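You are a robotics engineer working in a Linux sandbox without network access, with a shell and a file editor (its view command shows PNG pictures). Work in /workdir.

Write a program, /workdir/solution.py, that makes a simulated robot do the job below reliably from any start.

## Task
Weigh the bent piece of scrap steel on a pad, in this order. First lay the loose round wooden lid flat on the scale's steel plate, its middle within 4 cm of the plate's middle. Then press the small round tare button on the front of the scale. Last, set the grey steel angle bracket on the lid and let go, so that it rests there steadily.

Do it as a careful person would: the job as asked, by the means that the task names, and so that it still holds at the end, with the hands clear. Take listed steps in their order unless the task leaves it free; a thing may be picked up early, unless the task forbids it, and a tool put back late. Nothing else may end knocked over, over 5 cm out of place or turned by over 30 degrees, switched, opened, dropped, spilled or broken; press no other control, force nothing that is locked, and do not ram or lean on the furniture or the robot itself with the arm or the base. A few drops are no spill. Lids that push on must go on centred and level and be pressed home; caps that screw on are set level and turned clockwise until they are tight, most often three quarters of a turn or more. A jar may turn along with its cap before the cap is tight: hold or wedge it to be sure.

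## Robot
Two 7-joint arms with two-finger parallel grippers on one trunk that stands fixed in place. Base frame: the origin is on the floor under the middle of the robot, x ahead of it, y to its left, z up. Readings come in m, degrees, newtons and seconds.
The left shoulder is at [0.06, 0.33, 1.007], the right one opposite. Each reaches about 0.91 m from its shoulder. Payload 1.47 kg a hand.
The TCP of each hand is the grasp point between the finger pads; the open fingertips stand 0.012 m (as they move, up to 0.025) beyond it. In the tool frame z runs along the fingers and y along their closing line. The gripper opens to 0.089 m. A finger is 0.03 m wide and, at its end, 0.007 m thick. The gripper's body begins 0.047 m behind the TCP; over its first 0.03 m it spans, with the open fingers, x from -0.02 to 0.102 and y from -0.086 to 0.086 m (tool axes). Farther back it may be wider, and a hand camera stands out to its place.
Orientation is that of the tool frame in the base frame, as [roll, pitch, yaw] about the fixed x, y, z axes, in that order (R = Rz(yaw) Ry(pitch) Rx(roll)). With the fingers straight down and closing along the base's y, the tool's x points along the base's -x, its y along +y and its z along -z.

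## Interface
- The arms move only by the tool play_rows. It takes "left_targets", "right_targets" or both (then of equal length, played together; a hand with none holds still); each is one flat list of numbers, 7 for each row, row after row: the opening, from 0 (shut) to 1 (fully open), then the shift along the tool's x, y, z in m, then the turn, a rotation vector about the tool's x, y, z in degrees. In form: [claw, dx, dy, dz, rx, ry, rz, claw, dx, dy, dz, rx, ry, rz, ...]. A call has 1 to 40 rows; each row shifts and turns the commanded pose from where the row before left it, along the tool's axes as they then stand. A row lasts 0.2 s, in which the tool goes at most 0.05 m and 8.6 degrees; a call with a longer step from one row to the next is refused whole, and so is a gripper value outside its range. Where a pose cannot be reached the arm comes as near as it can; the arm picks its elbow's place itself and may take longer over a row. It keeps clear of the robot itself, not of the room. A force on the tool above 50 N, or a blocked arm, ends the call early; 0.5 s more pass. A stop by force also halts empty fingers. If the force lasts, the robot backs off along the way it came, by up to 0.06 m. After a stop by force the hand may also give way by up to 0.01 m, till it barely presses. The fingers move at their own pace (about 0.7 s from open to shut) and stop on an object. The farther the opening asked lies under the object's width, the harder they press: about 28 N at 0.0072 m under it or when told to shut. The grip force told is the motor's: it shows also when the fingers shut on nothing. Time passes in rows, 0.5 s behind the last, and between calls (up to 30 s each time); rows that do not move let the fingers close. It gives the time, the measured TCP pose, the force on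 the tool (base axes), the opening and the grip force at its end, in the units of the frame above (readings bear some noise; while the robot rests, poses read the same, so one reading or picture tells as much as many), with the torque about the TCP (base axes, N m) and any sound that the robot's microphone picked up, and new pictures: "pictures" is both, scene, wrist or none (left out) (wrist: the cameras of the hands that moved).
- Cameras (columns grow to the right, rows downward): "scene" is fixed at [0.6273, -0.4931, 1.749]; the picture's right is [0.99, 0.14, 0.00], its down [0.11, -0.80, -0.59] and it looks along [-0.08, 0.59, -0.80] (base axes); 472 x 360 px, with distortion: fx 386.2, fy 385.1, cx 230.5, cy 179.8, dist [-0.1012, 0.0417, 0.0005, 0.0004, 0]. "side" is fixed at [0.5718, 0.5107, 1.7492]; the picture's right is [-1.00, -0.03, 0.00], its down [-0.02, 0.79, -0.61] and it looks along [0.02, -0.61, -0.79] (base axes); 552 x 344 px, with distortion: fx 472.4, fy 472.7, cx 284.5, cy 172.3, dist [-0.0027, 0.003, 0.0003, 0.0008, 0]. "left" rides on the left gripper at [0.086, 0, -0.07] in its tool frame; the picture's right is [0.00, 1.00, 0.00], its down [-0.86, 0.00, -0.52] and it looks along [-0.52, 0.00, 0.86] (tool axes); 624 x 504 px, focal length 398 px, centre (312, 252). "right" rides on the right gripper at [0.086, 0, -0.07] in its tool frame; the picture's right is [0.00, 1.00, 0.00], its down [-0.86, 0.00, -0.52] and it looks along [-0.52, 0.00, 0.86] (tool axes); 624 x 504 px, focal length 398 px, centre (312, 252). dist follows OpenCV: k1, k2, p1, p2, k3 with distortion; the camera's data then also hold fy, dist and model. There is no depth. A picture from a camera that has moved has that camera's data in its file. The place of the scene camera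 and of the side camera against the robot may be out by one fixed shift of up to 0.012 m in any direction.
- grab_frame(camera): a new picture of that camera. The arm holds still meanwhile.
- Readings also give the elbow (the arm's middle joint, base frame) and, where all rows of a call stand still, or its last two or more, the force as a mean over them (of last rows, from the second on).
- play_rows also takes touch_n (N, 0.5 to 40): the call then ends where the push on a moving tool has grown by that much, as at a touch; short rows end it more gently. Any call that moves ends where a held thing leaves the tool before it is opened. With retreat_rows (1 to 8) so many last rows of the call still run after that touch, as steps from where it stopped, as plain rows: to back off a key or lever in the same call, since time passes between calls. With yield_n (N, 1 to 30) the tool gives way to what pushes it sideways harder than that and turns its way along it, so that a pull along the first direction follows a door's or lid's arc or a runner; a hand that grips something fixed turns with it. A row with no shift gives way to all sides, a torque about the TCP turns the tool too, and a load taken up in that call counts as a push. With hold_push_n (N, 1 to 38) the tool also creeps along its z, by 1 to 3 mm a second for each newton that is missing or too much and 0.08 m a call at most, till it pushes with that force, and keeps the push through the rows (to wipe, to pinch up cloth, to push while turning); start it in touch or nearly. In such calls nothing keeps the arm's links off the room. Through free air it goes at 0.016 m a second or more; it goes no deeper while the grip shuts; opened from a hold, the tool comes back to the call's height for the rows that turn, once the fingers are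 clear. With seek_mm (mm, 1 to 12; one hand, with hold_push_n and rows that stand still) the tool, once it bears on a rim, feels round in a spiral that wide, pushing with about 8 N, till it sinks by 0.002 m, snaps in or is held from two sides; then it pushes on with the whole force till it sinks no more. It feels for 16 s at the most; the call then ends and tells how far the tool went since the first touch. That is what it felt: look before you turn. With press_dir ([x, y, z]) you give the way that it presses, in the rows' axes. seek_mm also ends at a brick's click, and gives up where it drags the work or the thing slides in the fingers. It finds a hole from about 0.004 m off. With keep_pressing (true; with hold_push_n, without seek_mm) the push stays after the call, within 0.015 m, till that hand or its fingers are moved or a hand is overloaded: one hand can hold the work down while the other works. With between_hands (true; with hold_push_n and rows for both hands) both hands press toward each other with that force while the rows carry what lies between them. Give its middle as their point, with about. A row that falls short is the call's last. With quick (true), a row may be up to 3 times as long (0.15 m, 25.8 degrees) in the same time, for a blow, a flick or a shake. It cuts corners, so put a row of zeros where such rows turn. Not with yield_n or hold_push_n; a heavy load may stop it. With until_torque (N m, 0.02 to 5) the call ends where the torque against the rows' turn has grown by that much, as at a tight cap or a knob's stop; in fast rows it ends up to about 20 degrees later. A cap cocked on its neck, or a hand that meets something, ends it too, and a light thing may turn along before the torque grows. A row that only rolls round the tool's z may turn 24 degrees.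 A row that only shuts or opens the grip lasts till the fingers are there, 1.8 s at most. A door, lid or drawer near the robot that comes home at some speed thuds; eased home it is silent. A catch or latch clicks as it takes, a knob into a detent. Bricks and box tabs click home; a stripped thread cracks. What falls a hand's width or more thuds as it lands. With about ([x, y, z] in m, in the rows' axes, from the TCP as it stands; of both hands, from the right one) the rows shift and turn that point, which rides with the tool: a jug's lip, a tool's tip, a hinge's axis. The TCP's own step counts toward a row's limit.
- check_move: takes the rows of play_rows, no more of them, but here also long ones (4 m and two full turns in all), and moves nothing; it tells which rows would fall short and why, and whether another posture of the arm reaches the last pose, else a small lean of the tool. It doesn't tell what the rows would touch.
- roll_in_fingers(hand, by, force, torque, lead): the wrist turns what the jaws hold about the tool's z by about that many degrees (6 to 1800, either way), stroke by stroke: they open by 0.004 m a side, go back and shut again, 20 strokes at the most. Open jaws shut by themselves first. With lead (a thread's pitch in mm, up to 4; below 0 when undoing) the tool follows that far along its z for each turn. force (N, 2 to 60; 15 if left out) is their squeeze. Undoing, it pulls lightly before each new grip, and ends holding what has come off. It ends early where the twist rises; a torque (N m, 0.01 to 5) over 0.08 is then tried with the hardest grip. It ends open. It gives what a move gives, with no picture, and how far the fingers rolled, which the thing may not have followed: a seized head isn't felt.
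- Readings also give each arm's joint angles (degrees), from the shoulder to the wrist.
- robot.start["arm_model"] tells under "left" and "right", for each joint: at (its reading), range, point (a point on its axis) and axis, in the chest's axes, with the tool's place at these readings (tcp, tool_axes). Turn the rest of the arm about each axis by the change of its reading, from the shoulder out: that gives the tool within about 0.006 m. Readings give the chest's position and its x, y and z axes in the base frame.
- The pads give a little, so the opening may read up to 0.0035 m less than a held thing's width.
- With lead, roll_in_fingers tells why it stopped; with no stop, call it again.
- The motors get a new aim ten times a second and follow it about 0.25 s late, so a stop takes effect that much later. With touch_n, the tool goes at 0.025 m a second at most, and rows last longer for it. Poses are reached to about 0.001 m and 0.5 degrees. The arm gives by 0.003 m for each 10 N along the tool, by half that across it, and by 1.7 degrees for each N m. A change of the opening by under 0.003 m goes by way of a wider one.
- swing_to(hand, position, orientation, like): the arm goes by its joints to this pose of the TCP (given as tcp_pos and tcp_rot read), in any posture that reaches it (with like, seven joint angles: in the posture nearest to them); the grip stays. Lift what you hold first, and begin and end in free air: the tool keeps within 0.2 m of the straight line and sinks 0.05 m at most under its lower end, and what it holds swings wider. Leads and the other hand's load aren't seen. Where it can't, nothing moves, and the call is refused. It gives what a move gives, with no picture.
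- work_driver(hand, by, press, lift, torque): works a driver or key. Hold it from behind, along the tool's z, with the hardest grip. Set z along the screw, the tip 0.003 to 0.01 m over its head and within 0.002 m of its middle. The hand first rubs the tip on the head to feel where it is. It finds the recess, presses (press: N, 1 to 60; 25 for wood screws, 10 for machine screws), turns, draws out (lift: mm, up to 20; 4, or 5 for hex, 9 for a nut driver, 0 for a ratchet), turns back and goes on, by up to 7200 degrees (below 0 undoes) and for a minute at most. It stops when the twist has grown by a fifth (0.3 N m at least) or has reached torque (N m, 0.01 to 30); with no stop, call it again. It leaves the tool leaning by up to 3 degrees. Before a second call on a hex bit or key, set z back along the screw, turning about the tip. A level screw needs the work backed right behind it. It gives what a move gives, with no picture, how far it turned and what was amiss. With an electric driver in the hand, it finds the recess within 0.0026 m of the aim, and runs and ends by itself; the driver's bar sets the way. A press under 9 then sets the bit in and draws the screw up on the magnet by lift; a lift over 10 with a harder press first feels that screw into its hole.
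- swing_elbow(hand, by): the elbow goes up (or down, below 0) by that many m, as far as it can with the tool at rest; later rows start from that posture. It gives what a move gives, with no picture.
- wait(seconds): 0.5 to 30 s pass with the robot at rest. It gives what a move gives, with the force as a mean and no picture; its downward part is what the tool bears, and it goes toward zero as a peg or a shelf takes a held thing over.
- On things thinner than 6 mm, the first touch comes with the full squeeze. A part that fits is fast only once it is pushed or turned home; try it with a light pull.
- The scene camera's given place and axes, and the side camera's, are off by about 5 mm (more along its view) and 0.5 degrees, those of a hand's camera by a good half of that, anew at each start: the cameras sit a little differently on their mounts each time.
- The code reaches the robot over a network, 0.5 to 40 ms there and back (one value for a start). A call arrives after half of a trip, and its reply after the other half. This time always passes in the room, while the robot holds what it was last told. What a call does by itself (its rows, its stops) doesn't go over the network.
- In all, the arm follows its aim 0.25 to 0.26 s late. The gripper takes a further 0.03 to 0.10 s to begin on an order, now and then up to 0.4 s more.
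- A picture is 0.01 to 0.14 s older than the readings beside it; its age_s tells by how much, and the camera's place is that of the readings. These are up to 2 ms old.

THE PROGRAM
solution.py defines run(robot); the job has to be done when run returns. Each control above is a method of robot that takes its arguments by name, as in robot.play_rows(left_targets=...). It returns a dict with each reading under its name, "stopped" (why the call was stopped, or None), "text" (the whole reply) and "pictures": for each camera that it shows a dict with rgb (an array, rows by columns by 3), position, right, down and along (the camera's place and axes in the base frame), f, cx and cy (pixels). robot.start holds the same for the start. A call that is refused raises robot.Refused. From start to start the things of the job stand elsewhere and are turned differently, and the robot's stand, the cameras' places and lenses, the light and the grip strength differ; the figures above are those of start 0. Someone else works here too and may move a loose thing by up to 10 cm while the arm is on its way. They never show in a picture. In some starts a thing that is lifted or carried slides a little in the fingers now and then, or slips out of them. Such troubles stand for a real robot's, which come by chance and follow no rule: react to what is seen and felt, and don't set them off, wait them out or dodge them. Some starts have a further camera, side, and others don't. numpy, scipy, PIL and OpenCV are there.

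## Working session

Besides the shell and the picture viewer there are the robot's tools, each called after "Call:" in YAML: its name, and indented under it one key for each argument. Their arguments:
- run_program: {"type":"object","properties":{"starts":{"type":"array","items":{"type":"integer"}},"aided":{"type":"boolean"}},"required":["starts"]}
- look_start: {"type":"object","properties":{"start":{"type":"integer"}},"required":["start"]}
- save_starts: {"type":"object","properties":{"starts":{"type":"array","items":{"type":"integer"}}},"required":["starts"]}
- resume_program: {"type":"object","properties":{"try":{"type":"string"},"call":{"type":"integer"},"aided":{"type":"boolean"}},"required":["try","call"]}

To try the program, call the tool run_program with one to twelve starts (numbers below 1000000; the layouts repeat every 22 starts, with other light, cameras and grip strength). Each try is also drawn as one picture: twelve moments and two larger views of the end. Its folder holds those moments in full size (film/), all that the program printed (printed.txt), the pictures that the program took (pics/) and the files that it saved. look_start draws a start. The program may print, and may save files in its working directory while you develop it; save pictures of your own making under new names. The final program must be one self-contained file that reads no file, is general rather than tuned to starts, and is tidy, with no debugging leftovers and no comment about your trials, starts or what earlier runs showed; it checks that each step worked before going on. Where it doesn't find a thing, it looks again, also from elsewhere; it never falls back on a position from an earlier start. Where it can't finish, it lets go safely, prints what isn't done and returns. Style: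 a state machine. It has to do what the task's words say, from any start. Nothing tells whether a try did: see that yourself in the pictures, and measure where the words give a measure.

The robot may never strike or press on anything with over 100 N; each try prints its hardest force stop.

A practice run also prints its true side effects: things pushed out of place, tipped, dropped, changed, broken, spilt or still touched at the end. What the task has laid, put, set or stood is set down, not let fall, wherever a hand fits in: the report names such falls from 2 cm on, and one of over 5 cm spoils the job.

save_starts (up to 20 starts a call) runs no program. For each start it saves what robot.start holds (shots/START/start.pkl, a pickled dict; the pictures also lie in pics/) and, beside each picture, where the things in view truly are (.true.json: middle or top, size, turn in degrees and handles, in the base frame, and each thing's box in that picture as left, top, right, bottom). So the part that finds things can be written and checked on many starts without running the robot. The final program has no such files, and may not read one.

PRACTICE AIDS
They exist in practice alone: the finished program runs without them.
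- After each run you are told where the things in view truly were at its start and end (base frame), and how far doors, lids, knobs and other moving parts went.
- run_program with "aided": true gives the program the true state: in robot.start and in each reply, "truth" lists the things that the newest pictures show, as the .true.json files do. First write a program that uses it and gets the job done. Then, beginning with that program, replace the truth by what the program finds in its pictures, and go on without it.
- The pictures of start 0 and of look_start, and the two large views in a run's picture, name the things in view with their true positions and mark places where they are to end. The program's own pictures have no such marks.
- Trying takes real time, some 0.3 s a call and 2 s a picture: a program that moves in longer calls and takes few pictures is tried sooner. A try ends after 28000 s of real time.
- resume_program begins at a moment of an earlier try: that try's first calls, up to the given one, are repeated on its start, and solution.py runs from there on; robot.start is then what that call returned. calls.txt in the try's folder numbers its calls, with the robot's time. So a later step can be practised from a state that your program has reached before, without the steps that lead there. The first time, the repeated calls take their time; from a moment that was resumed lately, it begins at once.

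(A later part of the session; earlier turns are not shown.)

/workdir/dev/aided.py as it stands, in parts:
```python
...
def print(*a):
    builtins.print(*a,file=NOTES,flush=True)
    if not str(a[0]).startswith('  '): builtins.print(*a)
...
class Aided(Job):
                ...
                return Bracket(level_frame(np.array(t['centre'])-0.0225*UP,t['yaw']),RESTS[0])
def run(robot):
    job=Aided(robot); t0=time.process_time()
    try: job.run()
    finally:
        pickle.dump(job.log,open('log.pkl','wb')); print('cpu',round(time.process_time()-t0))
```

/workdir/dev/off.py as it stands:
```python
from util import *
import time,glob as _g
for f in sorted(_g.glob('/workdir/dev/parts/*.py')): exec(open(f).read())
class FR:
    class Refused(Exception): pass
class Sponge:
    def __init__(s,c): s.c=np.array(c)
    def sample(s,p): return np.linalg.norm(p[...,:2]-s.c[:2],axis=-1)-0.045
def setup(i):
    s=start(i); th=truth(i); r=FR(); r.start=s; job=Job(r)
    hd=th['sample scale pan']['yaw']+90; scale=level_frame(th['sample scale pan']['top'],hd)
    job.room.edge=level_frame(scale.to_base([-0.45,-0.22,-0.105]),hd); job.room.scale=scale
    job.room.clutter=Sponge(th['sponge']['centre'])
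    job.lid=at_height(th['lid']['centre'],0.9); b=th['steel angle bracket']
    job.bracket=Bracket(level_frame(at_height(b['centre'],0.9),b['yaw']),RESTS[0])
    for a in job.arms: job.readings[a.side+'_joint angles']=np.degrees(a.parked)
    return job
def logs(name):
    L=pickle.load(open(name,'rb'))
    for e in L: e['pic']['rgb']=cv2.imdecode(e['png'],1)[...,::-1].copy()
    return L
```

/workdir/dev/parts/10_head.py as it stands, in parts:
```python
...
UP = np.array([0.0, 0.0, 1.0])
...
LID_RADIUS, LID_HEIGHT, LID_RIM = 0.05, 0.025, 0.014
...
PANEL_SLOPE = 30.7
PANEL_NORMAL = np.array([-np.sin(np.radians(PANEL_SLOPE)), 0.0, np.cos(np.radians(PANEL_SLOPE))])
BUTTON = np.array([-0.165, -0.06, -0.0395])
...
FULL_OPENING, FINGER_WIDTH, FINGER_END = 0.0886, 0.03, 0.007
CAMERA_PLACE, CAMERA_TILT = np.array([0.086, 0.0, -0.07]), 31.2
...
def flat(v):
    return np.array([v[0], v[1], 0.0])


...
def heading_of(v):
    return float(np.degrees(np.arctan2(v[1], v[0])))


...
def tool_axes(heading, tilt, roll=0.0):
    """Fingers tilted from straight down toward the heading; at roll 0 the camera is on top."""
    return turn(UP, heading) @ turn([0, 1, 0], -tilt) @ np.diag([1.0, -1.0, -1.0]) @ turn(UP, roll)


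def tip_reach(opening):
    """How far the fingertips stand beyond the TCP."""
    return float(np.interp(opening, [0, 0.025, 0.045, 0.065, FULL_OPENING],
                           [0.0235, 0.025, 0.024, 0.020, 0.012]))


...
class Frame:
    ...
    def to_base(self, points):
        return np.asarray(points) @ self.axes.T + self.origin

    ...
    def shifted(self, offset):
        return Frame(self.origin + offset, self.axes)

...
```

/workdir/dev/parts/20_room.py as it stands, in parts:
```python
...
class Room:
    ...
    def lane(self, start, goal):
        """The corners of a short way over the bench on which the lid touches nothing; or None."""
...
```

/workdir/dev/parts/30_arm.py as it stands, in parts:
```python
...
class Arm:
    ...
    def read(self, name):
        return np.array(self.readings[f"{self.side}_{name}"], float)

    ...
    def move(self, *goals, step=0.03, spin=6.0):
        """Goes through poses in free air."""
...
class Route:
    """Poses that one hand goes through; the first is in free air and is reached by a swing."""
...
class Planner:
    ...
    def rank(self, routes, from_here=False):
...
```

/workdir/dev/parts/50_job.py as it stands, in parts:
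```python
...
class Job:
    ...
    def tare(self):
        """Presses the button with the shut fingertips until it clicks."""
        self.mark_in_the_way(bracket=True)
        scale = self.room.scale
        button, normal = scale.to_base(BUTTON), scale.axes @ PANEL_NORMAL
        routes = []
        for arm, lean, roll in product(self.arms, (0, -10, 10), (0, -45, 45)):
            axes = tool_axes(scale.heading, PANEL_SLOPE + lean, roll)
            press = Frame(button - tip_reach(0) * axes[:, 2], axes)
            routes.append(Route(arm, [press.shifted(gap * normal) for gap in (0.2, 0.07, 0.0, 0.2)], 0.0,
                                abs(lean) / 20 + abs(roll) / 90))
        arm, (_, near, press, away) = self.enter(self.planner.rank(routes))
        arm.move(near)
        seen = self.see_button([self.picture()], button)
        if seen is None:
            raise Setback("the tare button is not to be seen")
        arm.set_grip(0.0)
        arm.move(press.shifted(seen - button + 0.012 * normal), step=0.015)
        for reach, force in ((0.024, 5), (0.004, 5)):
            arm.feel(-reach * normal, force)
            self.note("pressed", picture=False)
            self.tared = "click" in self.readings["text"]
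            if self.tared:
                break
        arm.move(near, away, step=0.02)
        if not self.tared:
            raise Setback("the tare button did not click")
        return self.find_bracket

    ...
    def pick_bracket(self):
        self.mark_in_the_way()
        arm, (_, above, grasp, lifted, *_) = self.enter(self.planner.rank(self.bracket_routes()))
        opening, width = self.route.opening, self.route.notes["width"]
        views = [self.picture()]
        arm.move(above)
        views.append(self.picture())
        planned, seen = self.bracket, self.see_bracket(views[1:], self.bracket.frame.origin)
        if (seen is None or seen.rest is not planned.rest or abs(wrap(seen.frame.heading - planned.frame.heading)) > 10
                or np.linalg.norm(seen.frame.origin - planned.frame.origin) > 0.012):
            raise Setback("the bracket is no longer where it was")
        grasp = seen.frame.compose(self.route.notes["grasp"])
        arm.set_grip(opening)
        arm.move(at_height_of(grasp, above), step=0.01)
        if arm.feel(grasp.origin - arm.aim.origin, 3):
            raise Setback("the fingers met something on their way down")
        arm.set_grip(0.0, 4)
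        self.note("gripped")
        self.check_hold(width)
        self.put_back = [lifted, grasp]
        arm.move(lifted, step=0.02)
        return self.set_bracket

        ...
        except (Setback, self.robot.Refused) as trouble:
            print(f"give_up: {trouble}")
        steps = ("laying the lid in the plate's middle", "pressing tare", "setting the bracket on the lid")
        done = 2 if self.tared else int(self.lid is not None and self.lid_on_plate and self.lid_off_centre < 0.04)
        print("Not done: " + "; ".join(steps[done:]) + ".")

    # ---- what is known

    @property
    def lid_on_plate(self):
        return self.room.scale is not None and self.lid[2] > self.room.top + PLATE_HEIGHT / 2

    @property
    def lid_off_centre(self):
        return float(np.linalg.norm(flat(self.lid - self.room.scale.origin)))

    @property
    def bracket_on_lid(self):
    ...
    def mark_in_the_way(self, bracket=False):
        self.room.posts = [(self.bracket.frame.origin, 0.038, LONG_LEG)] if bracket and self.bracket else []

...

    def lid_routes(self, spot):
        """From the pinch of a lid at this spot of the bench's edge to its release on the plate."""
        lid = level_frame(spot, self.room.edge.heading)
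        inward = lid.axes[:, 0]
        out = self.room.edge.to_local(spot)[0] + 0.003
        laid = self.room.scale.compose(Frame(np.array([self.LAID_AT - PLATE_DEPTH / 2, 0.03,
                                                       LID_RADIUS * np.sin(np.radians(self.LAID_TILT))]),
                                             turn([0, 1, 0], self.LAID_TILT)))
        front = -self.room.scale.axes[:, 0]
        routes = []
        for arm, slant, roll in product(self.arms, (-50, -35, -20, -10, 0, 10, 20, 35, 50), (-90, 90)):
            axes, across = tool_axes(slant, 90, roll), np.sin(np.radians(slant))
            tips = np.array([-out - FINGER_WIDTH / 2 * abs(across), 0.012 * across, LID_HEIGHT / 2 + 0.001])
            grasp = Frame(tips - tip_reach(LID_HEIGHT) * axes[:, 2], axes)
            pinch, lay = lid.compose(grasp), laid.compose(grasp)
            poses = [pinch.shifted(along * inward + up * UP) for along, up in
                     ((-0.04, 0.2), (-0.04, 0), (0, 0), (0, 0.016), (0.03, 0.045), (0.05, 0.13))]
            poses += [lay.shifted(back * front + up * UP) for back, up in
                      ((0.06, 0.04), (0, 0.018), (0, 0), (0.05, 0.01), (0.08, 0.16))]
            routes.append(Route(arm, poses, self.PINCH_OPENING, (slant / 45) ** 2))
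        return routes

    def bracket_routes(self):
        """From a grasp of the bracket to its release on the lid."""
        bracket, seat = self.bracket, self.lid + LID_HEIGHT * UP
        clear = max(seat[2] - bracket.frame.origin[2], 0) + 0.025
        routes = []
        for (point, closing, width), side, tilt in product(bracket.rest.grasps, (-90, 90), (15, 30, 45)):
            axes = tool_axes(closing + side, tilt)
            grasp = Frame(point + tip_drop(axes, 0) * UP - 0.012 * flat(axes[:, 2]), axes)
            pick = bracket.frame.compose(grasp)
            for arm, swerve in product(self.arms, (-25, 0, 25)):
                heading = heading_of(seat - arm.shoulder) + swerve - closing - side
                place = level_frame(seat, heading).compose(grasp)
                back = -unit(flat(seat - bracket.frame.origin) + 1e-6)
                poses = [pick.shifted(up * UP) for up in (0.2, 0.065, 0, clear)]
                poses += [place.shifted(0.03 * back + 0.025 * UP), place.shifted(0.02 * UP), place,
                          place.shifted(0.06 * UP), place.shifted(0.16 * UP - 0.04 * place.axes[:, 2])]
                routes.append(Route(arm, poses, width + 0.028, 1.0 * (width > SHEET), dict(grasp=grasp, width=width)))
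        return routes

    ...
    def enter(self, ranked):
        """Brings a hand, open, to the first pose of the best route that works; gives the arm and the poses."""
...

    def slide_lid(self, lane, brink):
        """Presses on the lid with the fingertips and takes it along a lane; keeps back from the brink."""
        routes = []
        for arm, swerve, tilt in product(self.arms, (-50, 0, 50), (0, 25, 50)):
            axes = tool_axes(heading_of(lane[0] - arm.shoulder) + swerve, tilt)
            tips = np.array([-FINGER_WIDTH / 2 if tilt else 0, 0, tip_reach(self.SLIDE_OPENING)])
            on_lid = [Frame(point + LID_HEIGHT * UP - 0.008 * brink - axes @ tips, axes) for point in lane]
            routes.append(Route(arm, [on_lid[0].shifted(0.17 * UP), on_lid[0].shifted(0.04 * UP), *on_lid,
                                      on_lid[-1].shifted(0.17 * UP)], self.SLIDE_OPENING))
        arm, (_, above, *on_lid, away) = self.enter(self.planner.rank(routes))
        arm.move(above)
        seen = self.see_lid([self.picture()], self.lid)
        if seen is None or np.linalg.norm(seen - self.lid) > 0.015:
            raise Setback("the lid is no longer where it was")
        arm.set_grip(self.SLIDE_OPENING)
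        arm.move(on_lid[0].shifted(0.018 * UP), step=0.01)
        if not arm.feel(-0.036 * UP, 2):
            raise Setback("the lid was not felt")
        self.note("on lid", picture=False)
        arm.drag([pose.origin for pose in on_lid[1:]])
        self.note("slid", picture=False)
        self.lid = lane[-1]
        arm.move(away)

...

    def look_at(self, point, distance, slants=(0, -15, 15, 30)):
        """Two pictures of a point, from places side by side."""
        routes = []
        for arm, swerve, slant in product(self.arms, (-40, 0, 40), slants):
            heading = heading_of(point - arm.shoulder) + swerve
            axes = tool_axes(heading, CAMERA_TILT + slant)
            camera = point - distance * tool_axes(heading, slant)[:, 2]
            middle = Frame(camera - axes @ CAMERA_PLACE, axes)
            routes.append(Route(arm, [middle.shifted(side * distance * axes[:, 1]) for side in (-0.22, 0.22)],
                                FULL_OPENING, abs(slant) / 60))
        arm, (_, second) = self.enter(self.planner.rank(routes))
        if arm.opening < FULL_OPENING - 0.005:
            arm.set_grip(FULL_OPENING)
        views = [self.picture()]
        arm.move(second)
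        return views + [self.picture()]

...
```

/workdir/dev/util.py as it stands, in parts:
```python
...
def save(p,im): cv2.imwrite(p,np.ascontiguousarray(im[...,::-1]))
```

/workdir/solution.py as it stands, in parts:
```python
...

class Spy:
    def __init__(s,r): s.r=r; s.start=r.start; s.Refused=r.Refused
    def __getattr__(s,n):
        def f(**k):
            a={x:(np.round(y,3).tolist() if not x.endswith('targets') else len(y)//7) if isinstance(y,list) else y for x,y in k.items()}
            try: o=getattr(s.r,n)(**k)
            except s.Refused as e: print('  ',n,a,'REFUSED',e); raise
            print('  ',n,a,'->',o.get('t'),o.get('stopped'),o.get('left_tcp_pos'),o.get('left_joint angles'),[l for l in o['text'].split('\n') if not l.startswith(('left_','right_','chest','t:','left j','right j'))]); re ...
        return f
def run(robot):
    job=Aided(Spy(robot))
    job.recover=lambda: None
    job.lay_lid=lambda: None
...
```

```bash
cd /workdir; tail -14 runs/015_start114/notes.txt | cut -c1-420
```

```text
   wait {'seconds': 0.5} -> 72.8 None [0.3111, -0.1971, 0.9138] [57.5, 37.1, 34.9, 117.2, -111.9, 99.5, 54.8] []
   grab_frame {'camera': 'left'} -> None None None None ['taken']
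  stand_off t=71.7 left o=0.0495 F=[ 0.3  0.2 -0.5] err=[ 1. -0. -0.] lid [0.404, -0.199, 0.913] tilt 0 yaw 90.0 inhand [-14.   1.  92.] 
   play_rows {'left_targets': 5} -> 74.3 None [0.3381, -0.1965, 0.9148] [55.3, 36.6, 33.3, 116.9, -114.1, 96.7, 54.5] []
   play_rows {'left_targets': 11, 'touch_n': 3} -> 76.8 stopped in row 9 (left hand): the force on the tool changed by as much as was asked; the commanded pose now lies on the row's line, as far along as the tool got [0.3549, -0.1968, 0.9134] [54.2, 36.7, 32.2, 116.4, -115.6, 94.9, 54.4] ["stopped in row 9 (left hand): the force on the tool changed by as much as was asked; the commanded pose now lies on the row's lin
   wait {'seconds': 0.5} -> 77.8 None [0.3549, -0.1968, 0.9132] [54.2, 36.7, 32.2, 116.4, -115.6, 94.9, 54.4] []
   grab_frame {'camera': 'left'} -> None None None None ['taken']
  felt edge t=76.8 left o=0.0495 F=[-0.8 -0.1  0.8] err=[0. 0. 0.] lid [0.404, -0.199, 0.913] tilt 0 yaw 90.0 inhand [-6.  0. 49.] 
   play_rows {'left_targets': 1} -> 78.6 None [0.3516, -0.1969, 0.9131] [54.5, 36.7, 32.3, 116.5, -115.3, 95.2, 54.5] []
   play_rows {'left_targets': 5} -> 80.5 None [0.3516, -0.1969, 0.9131] [54.5, 36.7, 32.3, 116.5, -115.3, 95.3, 54.5] []
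   wait {'seconds': 0.5} -> 81.5 None [0.3516, -0.1969, 0.9131] [54.5, 36.7, 32.3, 116.5, -115.3, 95.3, 54.5] []
   grab_frame {'camera': 'left'} -> None None None None ['taken']
  pinched t=80.5 left o=0.0251 F=[-1.2 -0.1 -0.8] err=[-0. -0. -0.] lid [0.404, -0.199, 0.913] tilt 0 yaw 90.0 inhand [-7. -0. 52.] 
   play_rows {'left_targets': 17} -> 85.5 None [0.4019, -0.1973, 1.0451] [46.6, 20.2, 33.0, 115.4, -113.1, 80.7, 42.4] []
```

```bash
cd /workdir/dev; python3 - <<'E'
p='parts/10_head.py'; s=open(p).read()
s=s.replace('''    @property
    def heading(self):''','''    def withdrawn(self, height):
        """A hand's pose raised by that height and, as far as its fingers slant, drawn back."""
        return self.shifted(height * (UP - 0.7 * flat(self.axes[:, 2])))

    @property
    def heading(self):''')
open(p,'w').write(s)
p='parts/50_job.py'; s=open(p).read()
old=s[s.index("    def slide_lid(self"):s.index("        arm.move(above)\n        seen = self.see_lid")]
new='''    def slide_lid(self, lane, brink):
        """Presses on the lid with the fingertips and takes it along a lane; keeps back from the brink."""
        arm, (_, above, *on_lid, away) = self.enter(self.planner.rank(self.slide_routes(lane, brink)))
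'''
s=s.replace(old,new)
s=s.replace('''    def lid_routes(self''','''    def slide_routes(self, lane, brink):
        routes = []
        for arm, swerve, tilt in product(self.arms, (-50, 0, 50), (0, 25, 45, 60)):
            axes = tool_axes(heading_of(lane[0] - arm.shoulder) + swerve, tilt)
            tips = np.array([-FINGER_WIDTH / 2 if tilt else 0, 0, tip_reach(self.SLIDE_OPENING)])
            on_lid = [Frame(point + LID_HEIGHT * UP - 0.008 * brink - axes @ tips, axes) for point in lane]
            routes.append(Route(arm, [on_lid[0].withdrawn(0.16), on_lid[0].shifted(0.04 * UP), *on_lid,
                                      on_lid[-1].withdrawn(0.14)], self.SLIDE_OPENING, tilt / 150))
        return routes

    def tare_routes(self):
        scale = self.room.scale
        button, normal = scale.to_base(BUTTON), scale.axes @ PANEL_NORMAL
        routes = []
        for arm, lean, roll in product(self.arms, (0, -10, 10), (0, -45, 45)):
            axes = tool_axes(scale.heading, PANEL_SLOPE + lean, roll)
            press = Frame(button - tip_reach(0) * axes[:, 2], axes)
            routes.append(Route(arm, [press.shifted(gap * normal) for gap in (0.2, 0.07, 0.0, 0.2)], 0.0,
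                                abs(lean) / 20 + abs(roll) / 90))
        return routes

    def lid_routes(self''')
old=s[s.index("        routes = []\n        for arm, lean, roll"):s.index("        arm.move(near)\n        seen = self.see_button")]
s=s.replace(old,"        arm, (_, near, press, away) = self.enter(self.planner.rank(self.tare_routes()))\n",1)
s=s.replace("place.shifted(0.06 * UP), place.shifted(0.16 * UP - 0.04 * place.axes[:, 2])]","place.withdrawn(0.06), place.withdrawn(0.15)]")
s=s.replace("product(bracket.rest.grasps, (-90, 90), (15, 30, 45))","product(bracket.rest.grasps, (-90, 90), (15, 30, 45, 55))")
old=s[s.index("    def look_at(self"):s.index("        if arm.opening < FULL_OPENING - 0.005")]
s=s.replace(old,'''    def look_at(self, point, distance, slants=(0, -15, 15, 30)):
        """Two pictures of a point, from places side by side."""
        arm, (_, second) = self.enter(self.planner.rank(self.look_routes(point, distance, slants)))
''')
s=s.replace('''    def slide_routes(self''','''    def look_routes(self, point, distance, slants):
        routes = []
        for arm, swerve, slant in product(self.arms, (-40, 0, 40), slants):
            heading = heading_of(point - arm.shoulder) + swerve
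            axes = tool_axes(heading, CAMERA_TILT + slant)
            camera = point - distance * tool_axes(heading, slant)[:, 2]
            middle = Frame(camera - axes @ CAMERA_PLACE, axes)
            routes.append(Route(arm, [middle.shifted(side * distance * axes[:, 1]) for side in (-0.22, 0.22)],
                                FULL_OPENING, abs(slant) / 60))
        return routes

    def slide_routes(self''')
open(p,'w').write(s)
E
cat > t5.py <<'E'
from off import *
import sys
def best(job,routes):
    rk=job.planner.rank(routes)
    if not rk: return '  NONE        '
    c,r,q=rk[0]; ax=r.poses[0].axes
    return '%4.1f %s t%2.0f n%3d'%(c,r.arm.side[0],np.degrees(np.arccos(-ax[2,2])),len(rk))+('W' if r.notes.get('width',0)>0.01 else ' ')
for i in map(int,sys.argv[1:]):
    job=setup(i); R=job.room; t=time.time(); o=[]
    job.mark_in_the_way(True)
    spot=R.edge.to_base([0.023,0,0]); laid=R.scale.to_base([-0.097,0.03,0])
    o.append(best(job,job.slide_routes([job.lid,spot],-R.edge.axes[:,0])))
    o.append(best(job,job.lid_routes(spot)))
    o.append(best(job,job.slide_routes([laid,R.scale.origin],-R.edge.axes[:,0])))
    o.append(best(job,job.look_routes(R.scale.origin,0.32,(0,-15,15,30))))
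    o.append(best(job,job.tare_routes()))
    job.mark_in_the_way(); job.lid=R.scale.origin
    o.append(best(job,job.bracket_routes()))
    print('%2d'%i,' | '.join(o),'%.0fs'%(time.time()-t),flush=True)
E
export OMP_NUM_THREADS=1 OPENBLAS_NUM_THREADS=1; (python3 t5.py 0 1 2 3 4 5 6 7 8 9 10 > o1.txt 2>&1 &  python3 t5.py 11 12 13 14 15 16 17 18 19 20 21 > o2.txt 2>&1; wait); cat o1.txt o2.txt
```

```text
 0  0.3 r t 0 n417  |  0.7 l t90 n 57  |  0.7 l t45 n 89  |  0.6 l t46 n169  |  0.4 l t31 n495  |  0.5 l t45 n277  15s
 1  0.3 r t 0 n300  |  1.6 r t90 n 11  |  0.7 r t45 n153  |  0.7 l t46 n229  |  0.4 r t31 n440  |  0.5 r t45 n451  17s
 2  0.3 r t 0 n332  |  0.9 l t90 n 57  |  0.7 l t45 n174  |  0.6 l t46 n227  |  0.4 l t31 n459  |  0.5 l t30 n521  18s
 3  0.3 l t 0 n396  |  0.6 l t90 n 72  |  0.4 l t25 n217  |  0.2 l t31 n259  |  0.4 l t31 n258  |  0.3 l t30 n373  13s
 4  0.3 r t 0 n368  |  0.9 l t90 n 42  |  0.8 l t45 n112  |  0.6 l t46 n141  |  0.4 r t31 n480  |  0.5 l t45 n416  14s
 5  0.3 r t 0 n365  |  0.9 l t90 n 43  |  0.8 l t45 n112  |  0.6 l t46 n146  |  0.4 r t31 n477  |  0.5 l t55 n374  15s
 6  0.3 r t 0 n300  |  1.6 r t90 n 10  |  0.7 r t45 n153  |  0.7 l t46 n229  |  0.4 r t31 n440  |  0.5 l t45 n339  14s
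 7  0.4 l t 0 n274  |  2.5 r t90 n 17  |  0.5 l t25 n333  |  0.3 l t31 n436  |  0.4 r t31 n328  |  0.4 l t45 n639  12s
 8  0.3 r t 0 n423  |  0.7 l t90 n 53  |  0.7 l t45 n 89  |  0.6 l t46 n166  |  0.4 l t31 n493  |  0.3 l t45 n361  15s
 9  0.3 r t 0 n457  |  0.8 l t90 n 61  |  0.8 l t60 n 30  |  0.7 l t46 n 96  |  0.5 l t31 n457  |  0.6 l t55 n130  12s
10  0.3 r t 0 n419  |  0.7 l t90 n 56  |  0.7 l t45 n 89  |  0.6 l t46 n169  |  0.4 l t31 n496  |  0.6 l t45 n229  12s
11  0.3 r t 0 n300  |  1.6 r t90 n 11  |  0.7 l t45 n145  |  0.7 l t46 n229  |  0.4 r t31 n437  |  0.5 r t45 n566  17s
/workdir/dev/t5.py:7: RuntimeWarning: invalid value encountered in arccos
  return '%4.1f %s t%2.0f n%3d'%(c,r.arm.side[0],np.degrees(np.arccos(-ax[2,2])),len(rk))+('W' if r.notes.get('width',0)>0.01 else ' ')
12  0.3 l tnan n379  |  0.8 l t90 n 45  |  0.4 l t25 n230  |  0.2 l t31 n262  |  0.4 l t31 n227  |  0.3 l t15 n443  13s
13  0.3 r t 0 n368  |  0.9 l t90 n 67  |  0.7 l t45 n177  |  0.6 l t46 n226  |  0.4 l t31 n466  |  0.5 r t45 n532  18s
14  0.3 r t 0 n365  |  0.9 l t90 n 43  |  0.8 l t45 n112  |  0.6 l t46 n146  |  0.4 r t31 n479  |  1.6 r t55 n102W 12s
15  0.3 r t 0 n368  |  0.9 l t90 n 67  |  0.7 l t45 n178  |  0.6 l t46 n227  |  0.4 l t31 n467  |  0.5 l t30 n527  16s
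16  0.3 r t 0 n367  |  0.9 l t90 n 43  |  0.8 l t45 n113  |  0.6 l t46 n146  |  0.4 r t31 n482  |  0.5 l t55 n376  14s
17  0.3 r t 0 n301  |  1.6 r t90 n 10  |  0.7 r t45 n155  |  0.7 l t46 n230  |  0.4 r t31 n443  |  0.4 l t45 n475  15s
18  0.3 r t 0 n304  |  1.6 r t90 n 10  |  0.7 r t45 n155  |  0.7 l t46 n229  |  0.4 r t31 n440  |  0.4 l t45 n465  13s
19  0.3 r t 0 n372  |  0.9 l t90 n 69  |  0.7 l t45 n179  |  0.6 l t46 n228  |  0.4 l t31 n461  |  0.4 l t30 n589  15s
20  0.3 r t 0 n425  |  0.7 l t90 n 56  |  0.7 l t45 n 89  |  0.6 l t46 n169  |  0.4 l t31 n493  |  0.5 l t45 n428  12s
21  0.3 r t 0 n360  |  0.9 l t90 n 43  |  0.8 l t45 n110  |  0.6 l t46 n148  |  0.4 r t31 n479  |  1.7 l t55 n162W 12s
```

```bash
cd /workdir/dev; python3 - <<'E'
s=open('aided.py').read()
spy='''class Spy:
    def __init__(s,r): s.r=r; s.start=r.start; s.Refused=r.Refused; s.f=open('spy.txt','w')
    def __getattr__(s,n):
        def f(**k):
            a={x:(np.round(y,3).tolist() if not x.endswith('targets') else len(y)//7) if isinstance(y,list) else y for x,y in k.items()}
            h=k.get('hand') or ('left' if 'left_targets' in k else 'right')
            try: o=getattr(s.r,n)(**k)
            except s.Refused as e: builtins.print(n,a,'REFUSED',e,file=s.f,flush=True); raise
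            builtins.print(n,a,'->',o.get('t'),o.get(h+'_tcp_pos'),o.get(h+'_opening'),o.get(h+'_joint angles'),[l for l in o['text'].split('\\n') if not l.startswith(('left_','right_','chest','t:','left j','right j'))],file=s.f,flush=True); return o
        return f
'''
s=s.replace("def run(robot):\n    job=Aided(robot)",spy+"def run(robot):\n    job=Aided(Spy(robot))")
open('aided.py','w').write(s)
E
cat parts/*.py aided.py > ../solution.py
```

```text
(no output)
```

Call:
run_program:
  starts: [121,122,123,124,125,126,127,128,129,130,131,141]
  aided: true

```text
start 121: the program ran to its end; ended at 230 s after 164 calls; force stops 0; side effects: none; picture: runs/016_start121/film.png
truly, at the start (base frame, m): lid middle [0.46, -0.25, 0.913], turned 90.0 degrees; sample scale pan top [0.78, -0.03, 1.005], turned -90.0 degrees; sample scale tare button middle [0.616, -0.09, 0.964], slid to -0.0 (shut 0.0, open 0.002); steel angle bracket middle [0.359, 0.077, 0.922], turned -163.0 degrees; sponge middle [0.44, -0.1, 0.916]; batch ticket middle [0.45, -0.4, 0.9], turned -94.0 degrees
truly, at the end (base frame, m): lid middle [0.778, -0.026, 1.018], turned 89.0 degrees; sample scale pan top [0.78, -0.03, 1.005], turned -90.0 degrees; sample scale tare button middle [0.616, -0.09, 0.964], slid to -0.0 (shut 0.0, open 0.002); steel angle bracket middle [0.777, -0.026, 1.053], turned 88.0 degrees; lid middle [0.62, -0.64, 1.09], turned -180.0 degrees
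truly, parts that move: sample scale tare button slides from 0 (shut) to 2 (open) mm: -0 at the start, -0 to 1.3 on the way, -0 at the end; spray bottle trigger turns from 0 (shut) to 20 (open) degrees: -0 at the start, -0 to -0 on the way, -0 at the end; top tool cabinet drawer slides from 0 (shut) to 375 (open) mm: 0 at the start, 0 to 0 on the way, 0 at the end; left sample bench drawer slides from 0 (shut) to 415 (open) mm: 0 at the start, 0 to 0 on the way, 0 at the end
cannot follow
cannot follow
enter it found no way there; nothing moved
Done: the lid is on the plate, the scale is tared and the bracket rests on the lid.
cpu 18

start 122: the program ran to its end; ended at 204 s after 150 calls; force stops 0; side effects: none; picture: runs/016_start122/film.png
truly, at the start (base frame, m): lid middle [0.502, 0.219, 0.913], turned 135.0 degrees; sample scale pan top [0.573, 0.601, 1.005], turned -45.0 degrees; sample scale tare button middle [0.5, 0.443, 0.964], slid to -0.0 (shut 0.0, open 0.002); steel angle bracket middle [0.27, 0.443, 0.922], turned 54.0 degrees; sponge middle [0.382, 0.311, 0.916]
truly, at the end (base frame, m): lid middle [0.57, 0.598, 1.018], turned 139.0 degrees; sample scale pan top [0.573, 0.601, 1.005], turned -45.0 degrees; sample scale tare button middle [0.5, 0.443, 0.964], slid to -0.0 (shut 0.0, open 0.002); steel angle bracket middle [0.57, 0.598, 1.053], turned -63.0 degrees
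truly, parts that move: sample scale tare button slides from 0 (shut) to 2 (open) mm: -0 at the start, -0 to 1.4 on the way, -0 at the end; spray bottle trigger turns from 0 (shut) to 20 (open) degrees: -0 at the start, -0 to -0 on the way, -0 at the end; left sample bench drawer slides from 0 (shut) to 415 (open) mm: 0 at the start, 0 to 0 on the way, 0 at the end
Done: the lid is on the plate, the scale is tared and the bracket rests on the lid.
cpu 14

start 123: the program ran to its end; ended at 207 s after 151 calls; force stops 0; side effects: none; picture: runs/016_start123/film.png
truly, at the start (base frame, m): lid middle [0.46, -0.15, 0.913], turned 90.0 degrees; sample scale pan top [0.78, 0.07, 1.005], turned -90.0 degrees; sample scale tare button middle [0.616, 0.01, 0.964], slid to -0.0 (shut 0.0, open 0.002); steel angle bracket middle [0.38, 0.103, 0.922], turned -141.0 degrees; sponge middle [0.44, 0.0, 0.916]; batch ticket middle [0.45, -0.3, 0.9], turned -94.0 degrees
truly, at the end (base frame, m): lid middle [0.781, 0.072, 1.018], turned 79.0 degrees; sample scale pan top [0.78, 0.07, 1.005], turned -90.0 degrees; sample scale tare button middle [0.616, 0.01, 0.964], slid to -0.0 (shut 0.0, open 0.002); steel angle bracket middle [0.78, 0.073, 1.053], turned -110.0 degrees; lid middle [0.62, -0.54, 1.09], turned -180.0 degrees
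truly, parts that move: sample scale tare button slides from 0 (shut) to 2 (open) mm: -0 at the start, -0 to 1.3 on the way, -0 at the end; spray bottle trigger turns from 0 (shut) to 20 (open) degrees: -0 at the start, -0 to -0 on the way, -0 at the end; left sample bench drawer slides from 0 (shut) to 415 (open) mm: 0 at the start, 0 to 0 on the way, 0 at the end
Done: the lid is on the plate, the scale is tared and the bracket rests on the lid.
cpu 17

start 124: the program ran to its end; ended at 218 s after 158 calls; force stops 0; side effects: none; picture: runs/016_start124/film.png
truly, at the start (base frame, m): lid middle [0.51, -0.2, 0.913], turned 90.0 degrees; sample scale pan top [0.83, 0.02, 1.005], turned -90.0 degrees; sample scale tare button middle [0.666, -0.04, 0.964], slid to -0.0 (shut 0.0, open 0.002); steel angle bracket middle [0.576, 0.093, 0.922], turned -17.0 degrees; sponge middle [0.49, -0.05, 0.916]; batch ticket middle [0.5, -0.35, 0.9], turned -94.0 degrees
truly, at the end (base frame, m): lid middle [0.828, 0.021, 1.018], turned 88.0 degrees; sample scale pan top [0.83, 0.02, 1.005], turned -90.0 degrees; sample scale tare button middle [0.666, -0.04, 0.964], slid to -0.0 (shut 0.0, open 0.002); steel angle bracket middle [0.827, 0.021, 1.053], turned 25.0 degrees
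truly, parts that move: sample scale tare button slides from 0 (shut) to 2 (open) mm: -0 at the start, -0 to 1.4 on the way, -0 at the end; spray bottle trigger turns from 0 (shut) to 20 (open) degrees: -0 at the start, -0 to -0 on the way, -0 at the end; left sample bench drawer slides from 0 (shut) to 415 (open) mm: 0 at the start, 0 to 0 on the way, 0 at the end
Done: the lid is on the plate, the scale is tared and the bracket rests on the lid.
cpu 13

start 125: the program ran to its end; ended at 214 s after 153 calls; force stops 0; side effects: none; picture: runs/016_start125/film.png
truly, at the start (base frame, m): lid middle [0.46, -0.15, 0.913], turned 90.0 degrees; sample scale pan top [0.78, 0.07, 1.005], turned -90.0 degrees; sample scale tare button middle [0.616, 0.01, 0.964], slid to -0.0 (shut 0.0, open 0.002); steel angle bracket middle [0.39, 0.103, 0.922], turned -170.0 degrees; sponge middle [0.44, 0.0, 0.916]; batch ticket middle [0.45, -0.3, 0.9], turned -94.0 degrees; rubber stamp middle [0.68, -0.22, 0.939], turned -90.0 degrees
truly, at the end (base frame, m): lid middle [0.778, 0.07, 1.018], turned 88.0 degrees; sample scale pan top [0.78, 0.07, 1.005], turned -90.0 degrees; sample scale tare button middle [0.616, 0.01, 0.964], slid to -0.0 (shut 0.0, open 0.002); steel angle bracket middle [0.777, 0.07, 1.053], turned -111.0 degrees; lid middle [0.62, -0.54, 1.09], turned -180.0 degrees
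truly, parts that move: sample scale tare button slides from 0 (shut) to 2 (open) mm: -0 at the start, -0 to 1.4 on the way, -0 at the end; spray bottle trigger turns from 0 (shut) to 20 (open) degrees: -0 at the start, -0 to -0 on the way, -0 at the end; left sample bench drawer slides from 0 (shut) to 415 (open) mm: 0 at the start, 0 to 0 on the way, 0 at the end
Done: the lid is on the plate, the scale is tared and the bracket rests on the lid.
cpu 17

start 126: the program ran to its end; ended at 205 s after 154 calls; force stops 0; side effects: none; picture: runs/016_start126/film.png
truly, at the start (base frame, m): lid middle [0.51, -0.2, 0.913], turned 90.0 degrees; sample scale pan top [0.83, 0.02, 1.005], turned -90.0 degrees; sample scale tare button middle [0.666, -0.04, 0.964], slid to -0.0 (shut 0.0, open 0.002); steel angle bracket middle [0.543, 0.165, 0.922], turned -153.0 degrees; sponge middle [0.49, -0.05, 0.916]
truly, at the end (base frame, m): lid middle [0.827, 0.02, 1.018], turned 88.0 degrees; sample scale pan top [0.83, 0.02, 1.005], turned -90.0 degrees; sample scale tare button middle [0.666, -0.04, 0.964], slid to -0.0 (shut 0.0, open 0.002); steel angle bracket middle [0.827, 0.019, 1.053], turned -112.0 degrees
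truly, parts that move: sample scale tare button slides from 0 (shut) to 2 (open) mm: -0 at the start, -0 to 1.2 on the way, -0 at the end; spray bottle trigger turns from 0 (shut) to 20 (open) degrees: -0 at the start, -0 to -0 on the way, -0 at the end; left sample bench drawer slides from 0 (shut) to 415 (open) mm: 0 at the start, 0 to 0 on the way, 0 at the end
Done: the lid is on the plate, the scale is tared and the bracket rests on the lid.
cpu 15

start 127: the program ran to its end; ended at 208 s after 151 calls; force stops 0; side effects: none; picture: runs/016_start127/film.png
truly, at the start (base frame, m): lid middle [0.46, -0.25, 0.913], turned 90.0 degrees; sample scale pan top [0.78, -0.03, 1.005], turned -90.0 degrees; sample scale tare button middle [0.616, -0.09, 0.964], slid to -0.0 (shut 0.0, open 0.002); steel angle bracket middle [0.414, 0.09, 0.922], turned -13.0 degrees; sponge middle [0.44, -0.1, 0.916]; batch ticket middle [0.45, -0.4, 0.9], turned -94.0 degrees
truly, at the end (base frame, m): lid middle [0.78, -0.025, 1.018], turned 82.0 degrees; sample scale pan top [0.78, -0.03, 1.005], turned -90.0 degrees; sample scale tare button middle [0.616, -0.09, 0.964], slid to -0.0 (shut 0.0, open 0.002); steel angle bracket middle [0.781, -0.025, 1.053], turned -92.0 degrees; lid middle [0.62, -0.64, 1.09], turned -180.0 degrees
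truly, parts that move: sample scale tare button slides from 0 (shut) to 2 (open) mm: -0 at the start, -0 to 1.3 on the way, -0 at the end; spray bottle trigger turns from 0 (shut) to 20 (open) degrees: -0 at the start, -0 to -0 on the way, -0 at the end; left sample bench drawer slides from 0 (shut) to 415 (open) mm: 0 at the start, 0 to 0 on the way, 0 at the end
Done: the lid is on the plate, the scale is tared and the bracket rests on the lid.
cpu 17

start 128: the program ran to its end; ended at 203 s after 151 calls; force stops 0; side effects: none; picture: runs/016_start128/film.png
truly, at the start (base frame, m): lid middle [0.46, -0.25, 0.913], turned 90.0 degrees; sample scale pan top [0.78, -0.03, 1.005], turned -90.0 degrees; sample scale tare button middle [0.616, -0.09, 0.964], slid to -0.0 (shut 0.0, open 0.002); steel angle bracket middle [0.478, 0.105, 0.922], turned -52.0 degrees; sponge middle [0.44, -0.1, 0.916]; batch ticket middle [0.45, -0.4, 0.9], turned -94.0 degrees
truly, at the end (base frame, m): lid middle [0.779, -0.027, 1.018], turned 86.0 degrees; sample scale pan top [0.78, -0.03, 1.005], turned -90.0 degrees; sample scale tare button middle [0.616, -0.09, 0.964], slid to -0.0 (shut 0.0, open 0.002); steel angle bracket middle [0.78, -0.028, 1.053], turned -92.0 degrees; lid middle [0.62, -0.64, 1.09], turned -180.0 degrees
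truly, parts that move: sample scale tare button slides from 0 (shut) to 2 (open) mm: -0 at the start, -0 to 1.2 on the way, -0 at the end; spray bottle trigger turns from 0 (shut) to 20 (open) degrees: -0 at the start, -0 to -0 on the way, -0 at the end; left sample bench drawer slides from 0 (shut) to 415 (open) mm: 0 at the start, 0 to 0 on the way, 0 at the end
Done: the lid is on the plate, the scale is tared and the bracket rests on the lid.
cpu 17

start 129: the program ran to its end; ended at 211 s after 154 calls; force stops 0; side effects: none; picture: runs/016_start129/film.png
truly, at the start (base frame, m): lid middle [0.46, -0.15, 0.913], turned 90.0 degrees; sample scale pan top [0.78, 0.07, 1.005], turned -90.0 degrees; sample scale tare button middle [0.616, 0.01, 0.964], slid to -0.0 (shut 0.0, open 0.002); steel angle bracket middle [0.492, 0.131, 0.922], turned 99.0 degrees; sponge middle [0.44, 0.0, 0.916]; batch ticket middle [0.45, -0.3, 0.9], turned -94.0 degrees; rubber stamp middle [0.68, -0.22, 0.939], turned -90.0 degrees
truly, at the end (base frame, m): lid middle [0.781, 0.07, 1.018], turned 83.0 degrees; sample scale pan top [0.78, 0.07, 1.005], turned -90.0 degrees; sample scale tare button middle [0.616, 0.01, 0.964], slid to -0.0 (shut 0.0, open 0.002); steel angle bracket middle [0.782, 0.07, 1.053], turned 71.0 degrees; lid middle [0.62, -0.54, 1.09], turned -180.0 degrees
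truly, parts that move: sample scale tare button slides from 0 (shut) to 2 (open) mm: -0 at the start, -0 to 1.4 on the way, -0 at the end; spray bottle trigger turns from 0 (shut) to 20 (open) degrees: -0 at the start, -0 to -0 on the way, -0 at the end; left sample bench drawer slides from 0 (shut) to 415 (open) mm: 0 at the start, 0 to 0 on the way, 0 at the end
Done: the lid is on the plate, the scale is tared and the bracket rests on the lid.
cpu 17

start 130: the program ran to its end; ended at 208 s after 151 calls; force stops 0; side effects: none; picture: runs/016_start130/film.png
truly, at the start (base frame, m): lid middle [0.51, -0.15, 0.913], turned 90.0 degrees; sample scale pan top [0.83, 0.07, 1.005], turned -90.0 degrees; sample scale tare button middle [0.666, 0.01, 0.964], slid to -0.0 (shut 0.0, open 0.002); steel angle bracket middle [0.557, 0.215, 0.922], turned 86.0 degrees; sponge middle [0.49, 0.0, 0.916]; batch ticket middle [0.5, -0.3, 0.9], turned -94.0 degrees
truly, at the end (base frame, m): lid middle [0.829, 0.07, 1.018], turned 83.0 degrees; sample scale pan top [0.83, 0.07, 1.005], turned -90.0 degrees; sample scale tare button middle [0.666, 0.01, 0.964], slid to -0.0 (shut 0.0, open 0.002); steel angle bracket middle [0.829, 0.07, 1.053], turned 71.0 degrees
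truly, parts that move: sample scale tare button slides from 0 (shut) to 2 (open) mm: -0 at the start, -0 to 1.3 on the way, -0 at the end; spray bottle trigger turns from 0 (shut) to 20 (open) degrees: -0 at the start, -0 to -0 on the way, -0 at the end; left sample bench drawer slides from 0 (shut) to 415 (open) mm: 0 at the start, 0 to 0 on the way, 0 at the end
Done: the lid is on the plate, the scale is tared and the bracket rests on the lid.
cpu 16

start 131: the program ran to its end; ended at 207 s after 155 calls; force stops 0; side effects: none; picture: runs/016_start131/film.png
truly, at the start (base frame, m): lid middle [0.51, -0.2, 0.913], turned 90.0 degrees; sample scale pan top [0.83, 0.02, 1.005], turned -90.0 degrees; sample scale tare button middle [0.666, -0.04, 0.964], slid to -0.0 (shut 0.0, open 0.002); steel angle bracket middle [0.444, 0.053, 0.922], turned -41.0 degrees; batch ticket middle [0.5, -0.35, 0.9], turned -94.0 degrees; sponge middle [0.49, -0.05, 0.916]
truly, at the end (base frame, m): lid middle [0.828, 0.02, 1.018], turned 90.0 degrees; sample scale pan top [0.83, 0.02, 1.005], turned -90.0 degrees; sample scale tare button middle [0.666, -0.04, 0.964], slid to -0.0 (shut 0.0, open 0.002); steel angle bracket middle [0.83, 0.02, 1.053], turned 4.0 degrees
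truly, parts that move: sample scale tare button slides from 0 (shut) to 2 (open) mm: -0 at the start, -0 to 1.4 on the way, -0 at the end; spray bottle trigger turns from 0 (shut) to 20 (open) degrees: -0 at the start, -0 to -0 on the way, -0 at the end; left sample bench drawer slides from 0 (shut) to 415 (open) mm: 0 at the start, 0 to 0 on the way, 0 at the end
Done: the lid is on the plate, the scale is tared and the bracket rests on the lid.
cpu 14

start 141: the program ran to its end; ended at 206 s after 152 calls; force stops 0; side effects: none; picture: runs/016_start141/film.png
truly, at the start (base frame, m): lid middle [0.56, -0.15, 0.913], turned 90.0 degrees; sample scale pan top [0.88, 0.07, 1.005], turned -90.0 degrees; sample scale tare button middle [0.716, 0.01, 0.964], slid to -0.0 (shut 0.0, open 0.002); steel angle bracket middle [0.624, 0.094, 0.922], turned 98.0 degrees; sponge middle [0.54, 0.0, 0.916]; batch ticket middle [0.55, -0.3, 0.9], turned -94.0 degrees
truly, at the end (base frame, m): lid middle [0.88, 0.072, 1.018], turned 90.0 degrees; sample scale pan top [0.88, 0.07, 1.005], turned -90.0 degrees; sample scale tare button middle [0.716, 0.01, 0.964], slid to -0.0 (shut 0.0, open 0.002); steel angle bracket middle [0.881, 0.072, 1.053], turned 73.0 degrees
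truly, parts that move: sample scale tare button slides from 0 (shut) to 2 (open) mm: -0 at the start, -0 to 1.1 on the way, -0 at the end; spray bottle trigger turns from 0 (shut) to 20 (open) degrees: -0 at the start, -0 to -0 on the way, -0 at the end; left sample bench drawer slides from 0 (shut) to 415 (open) mm: 0 at the start, 0 to 0 on the way, 0 at the end
Done: the lid is on the plate, the scale is tared and the bracket rests on the lid.
cpu 14
```

```bash
cd /workdir; for d in runs/016*; do cp $d/log.pkl dev/data/$(basename $d).pkl; done; rm -rf runs/01[1-6]*/log.pkl; ls -la dev/data | head -5; df -h . | tail -1; grep -n -B1 -E "REFUSED|check_move.*(short|not)" runs/016_start121/spy.txt | cut -c1-520; for d in runs/016*; do grep -E "gripped|placed" $d/notes.txt | sed -E 's/F=\[[^]]*\] err=\[[^]]*\]//; s/ (lid|steel) \[[^]]*\]/ \1/g; s/ lid tilt[^]]*\]//' | awk '{printf "%s | ", $0} END{print ""}' | sed -E 's/t=[0-9.]+ //g; s/ +/ /g; s/inhand//g; s/(left|right) //g; s/yaw [-0-9.]+//g' | cut -c1-220; done
cd dev; cat > sheet.py <<'E'
from off import *
import sys
L=logs(sys.argv[1]); W=int(sys.argv[2]); cols=int(sys.argv[3]); pick=[int(k) for k in sys.argv[4:]] or range(len(L)); ims=[]
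for k in pick:
    e=L[k]; im=cv2.resize(e['pic']['rgb'],(W,W*504//624),interpolation=cv2.INTER_AREA); cv2.putText(im,f"{k} {e['state'].split('/')[0]} {e['tag']} {e['side'][0]}",(2,14),0,0.5,(255,0,0),2); ims.append(im)
while len(ims)%cols: ims.append(ims[0]*0)
save('m.png',np.vstack([np.hstack(ims[k:k+cols]) for k in range(0,len(ims),cols)]))
E
python3 sheet.py data/016_start124.pkl 310 6
```

```text
total 337580
drwxr-xr-x 2 agent agent     4096 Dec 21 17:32 .
drwxr-xr-x 4 agent agent     4096 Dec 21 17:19 ..
-rw-r--r-- 1 agent agent 13608324 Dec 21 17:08 011_start2.pkl
-rw-r--r-- 1 agent agent 19848743 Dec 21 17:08 012_start110.pkl
/dev/vda        252G  2.4G   79G   3% /
47-swing_to {'hand': 'left', 'position': [0.258, -0.207, 1.114], 'orientation': [90.0, -0.0, 70.0], 'like': [28.163, 8.864, 67.032, 122.125, -105.372, 82.429, -144.454]} -> 66.2 [0.2585, -0.2064, 1.1142] 0.0888 [29.2, 7.9, 65.5, 122.2, -104.7, 81.2, -144.4] []
48:check_move {'left_targets': 10} -> None None None None ['left hand would fall short: row 1, 2, 3, 4, 5 (row 1: the arm would meet the other arm; short by 0.189 m and 0.0 degrees; another posture of the arm reaches the last pose)']
49-swing_to {'hand': 'left', 'position': [0.258, -0.207, 1.114], 'orientation': [90.0, -0.0, 70.0], 'like': [15.195, 22.904, 85.927, 123.032, -114.076, 94.952, -148.182]} -> 67.2 [0.2582, -0.2067, 1.1145] 0.0888 [16.2, 18.4, 83.0, 122.9, -111.5, 91.0, -146.9] []
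50:check_move {'left_targets': 10} -> None None None None ['left hand would fall short: row 1, 2, 3, 4, 5 (row 1: the arm would meet the other arm; short by 0.189 m and 0.0 degrees; another posture of the arm reaches the last pose)']
51:swing_to {'hand': 'left', 'position': [0.252, -0.214, 1.082], 'orientation': [89.737, -4.664, 69.45], 'like': [47.185, 11.14, 48.531, 122.357, -106.414, 83.561, -145.046]} REFUSED it found no way there; nothing moved
 gripped o=0.0022 steel tilt 0   [-4. 28. 17.] | placed o=0.0022 steel tilt 0   [-4. 28. 15.] | 
 gripped o=0.0024 steel tilt 0   [ -0. -29. 12.] | placed o=0.0024 steel tilt 5   [ -3. -29. 21.] | 
 gripped o=0.0025 steel tilt 0   [ -3. -29. 15.] | placed o=0.0025 steel tilt 0   [ -2. -30. 15.] | 
 gripped o=0.0401 steel tilt 0   [-18. 0. -6.] | placed o=0.0401 steel tilt 3   [-20. 0. -6.] | 
 gripped o=0.0023 steel tilt 0   [ -2. -29. 14.] | placed o=0.0023 steel tilt 3   [ -4. -29. 17.] | 
 gripped o=0.0025 steel tilt 0   [ -4. -29. 16.] | placed o=0.0025 steel tilt 0   [ -3. -29. 16.] | 
 gripped o=0.0024 steel tilt 0   [ -3. -29. 15.] | placed o=0.0024 steel tilt 2   [ -5. -29. 17.] | 
 gripped o=0.0025 steel tilt 0   [ -4. -29. 17.] | placed o=0.0025 steel tilt 2   [ -6. -28. 18.] | 
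 gripped o=0.0024 steel tilt 0   [-1. 28. 14.] | placed o=0.0024 steel tilt 4   [-6. 29. 22.] | 
 gripped o=0.0024 steel tilt 0   [-6. 28. 15.] | placed o=0.0024 steel tilt 0   [-6. 29. 14.] | 
 gripped o=0.0399 steel tilt 0   [-17. 1. -5.] | placed o=0.0399 steel tilt 13   [-24. -0. -1.] | 
 gripped o=0.0022 steel tilt 0   [-5. 29. 15.] | placed o=0.0022 steel tilt 4   [-10. 29. 18.] | 
```

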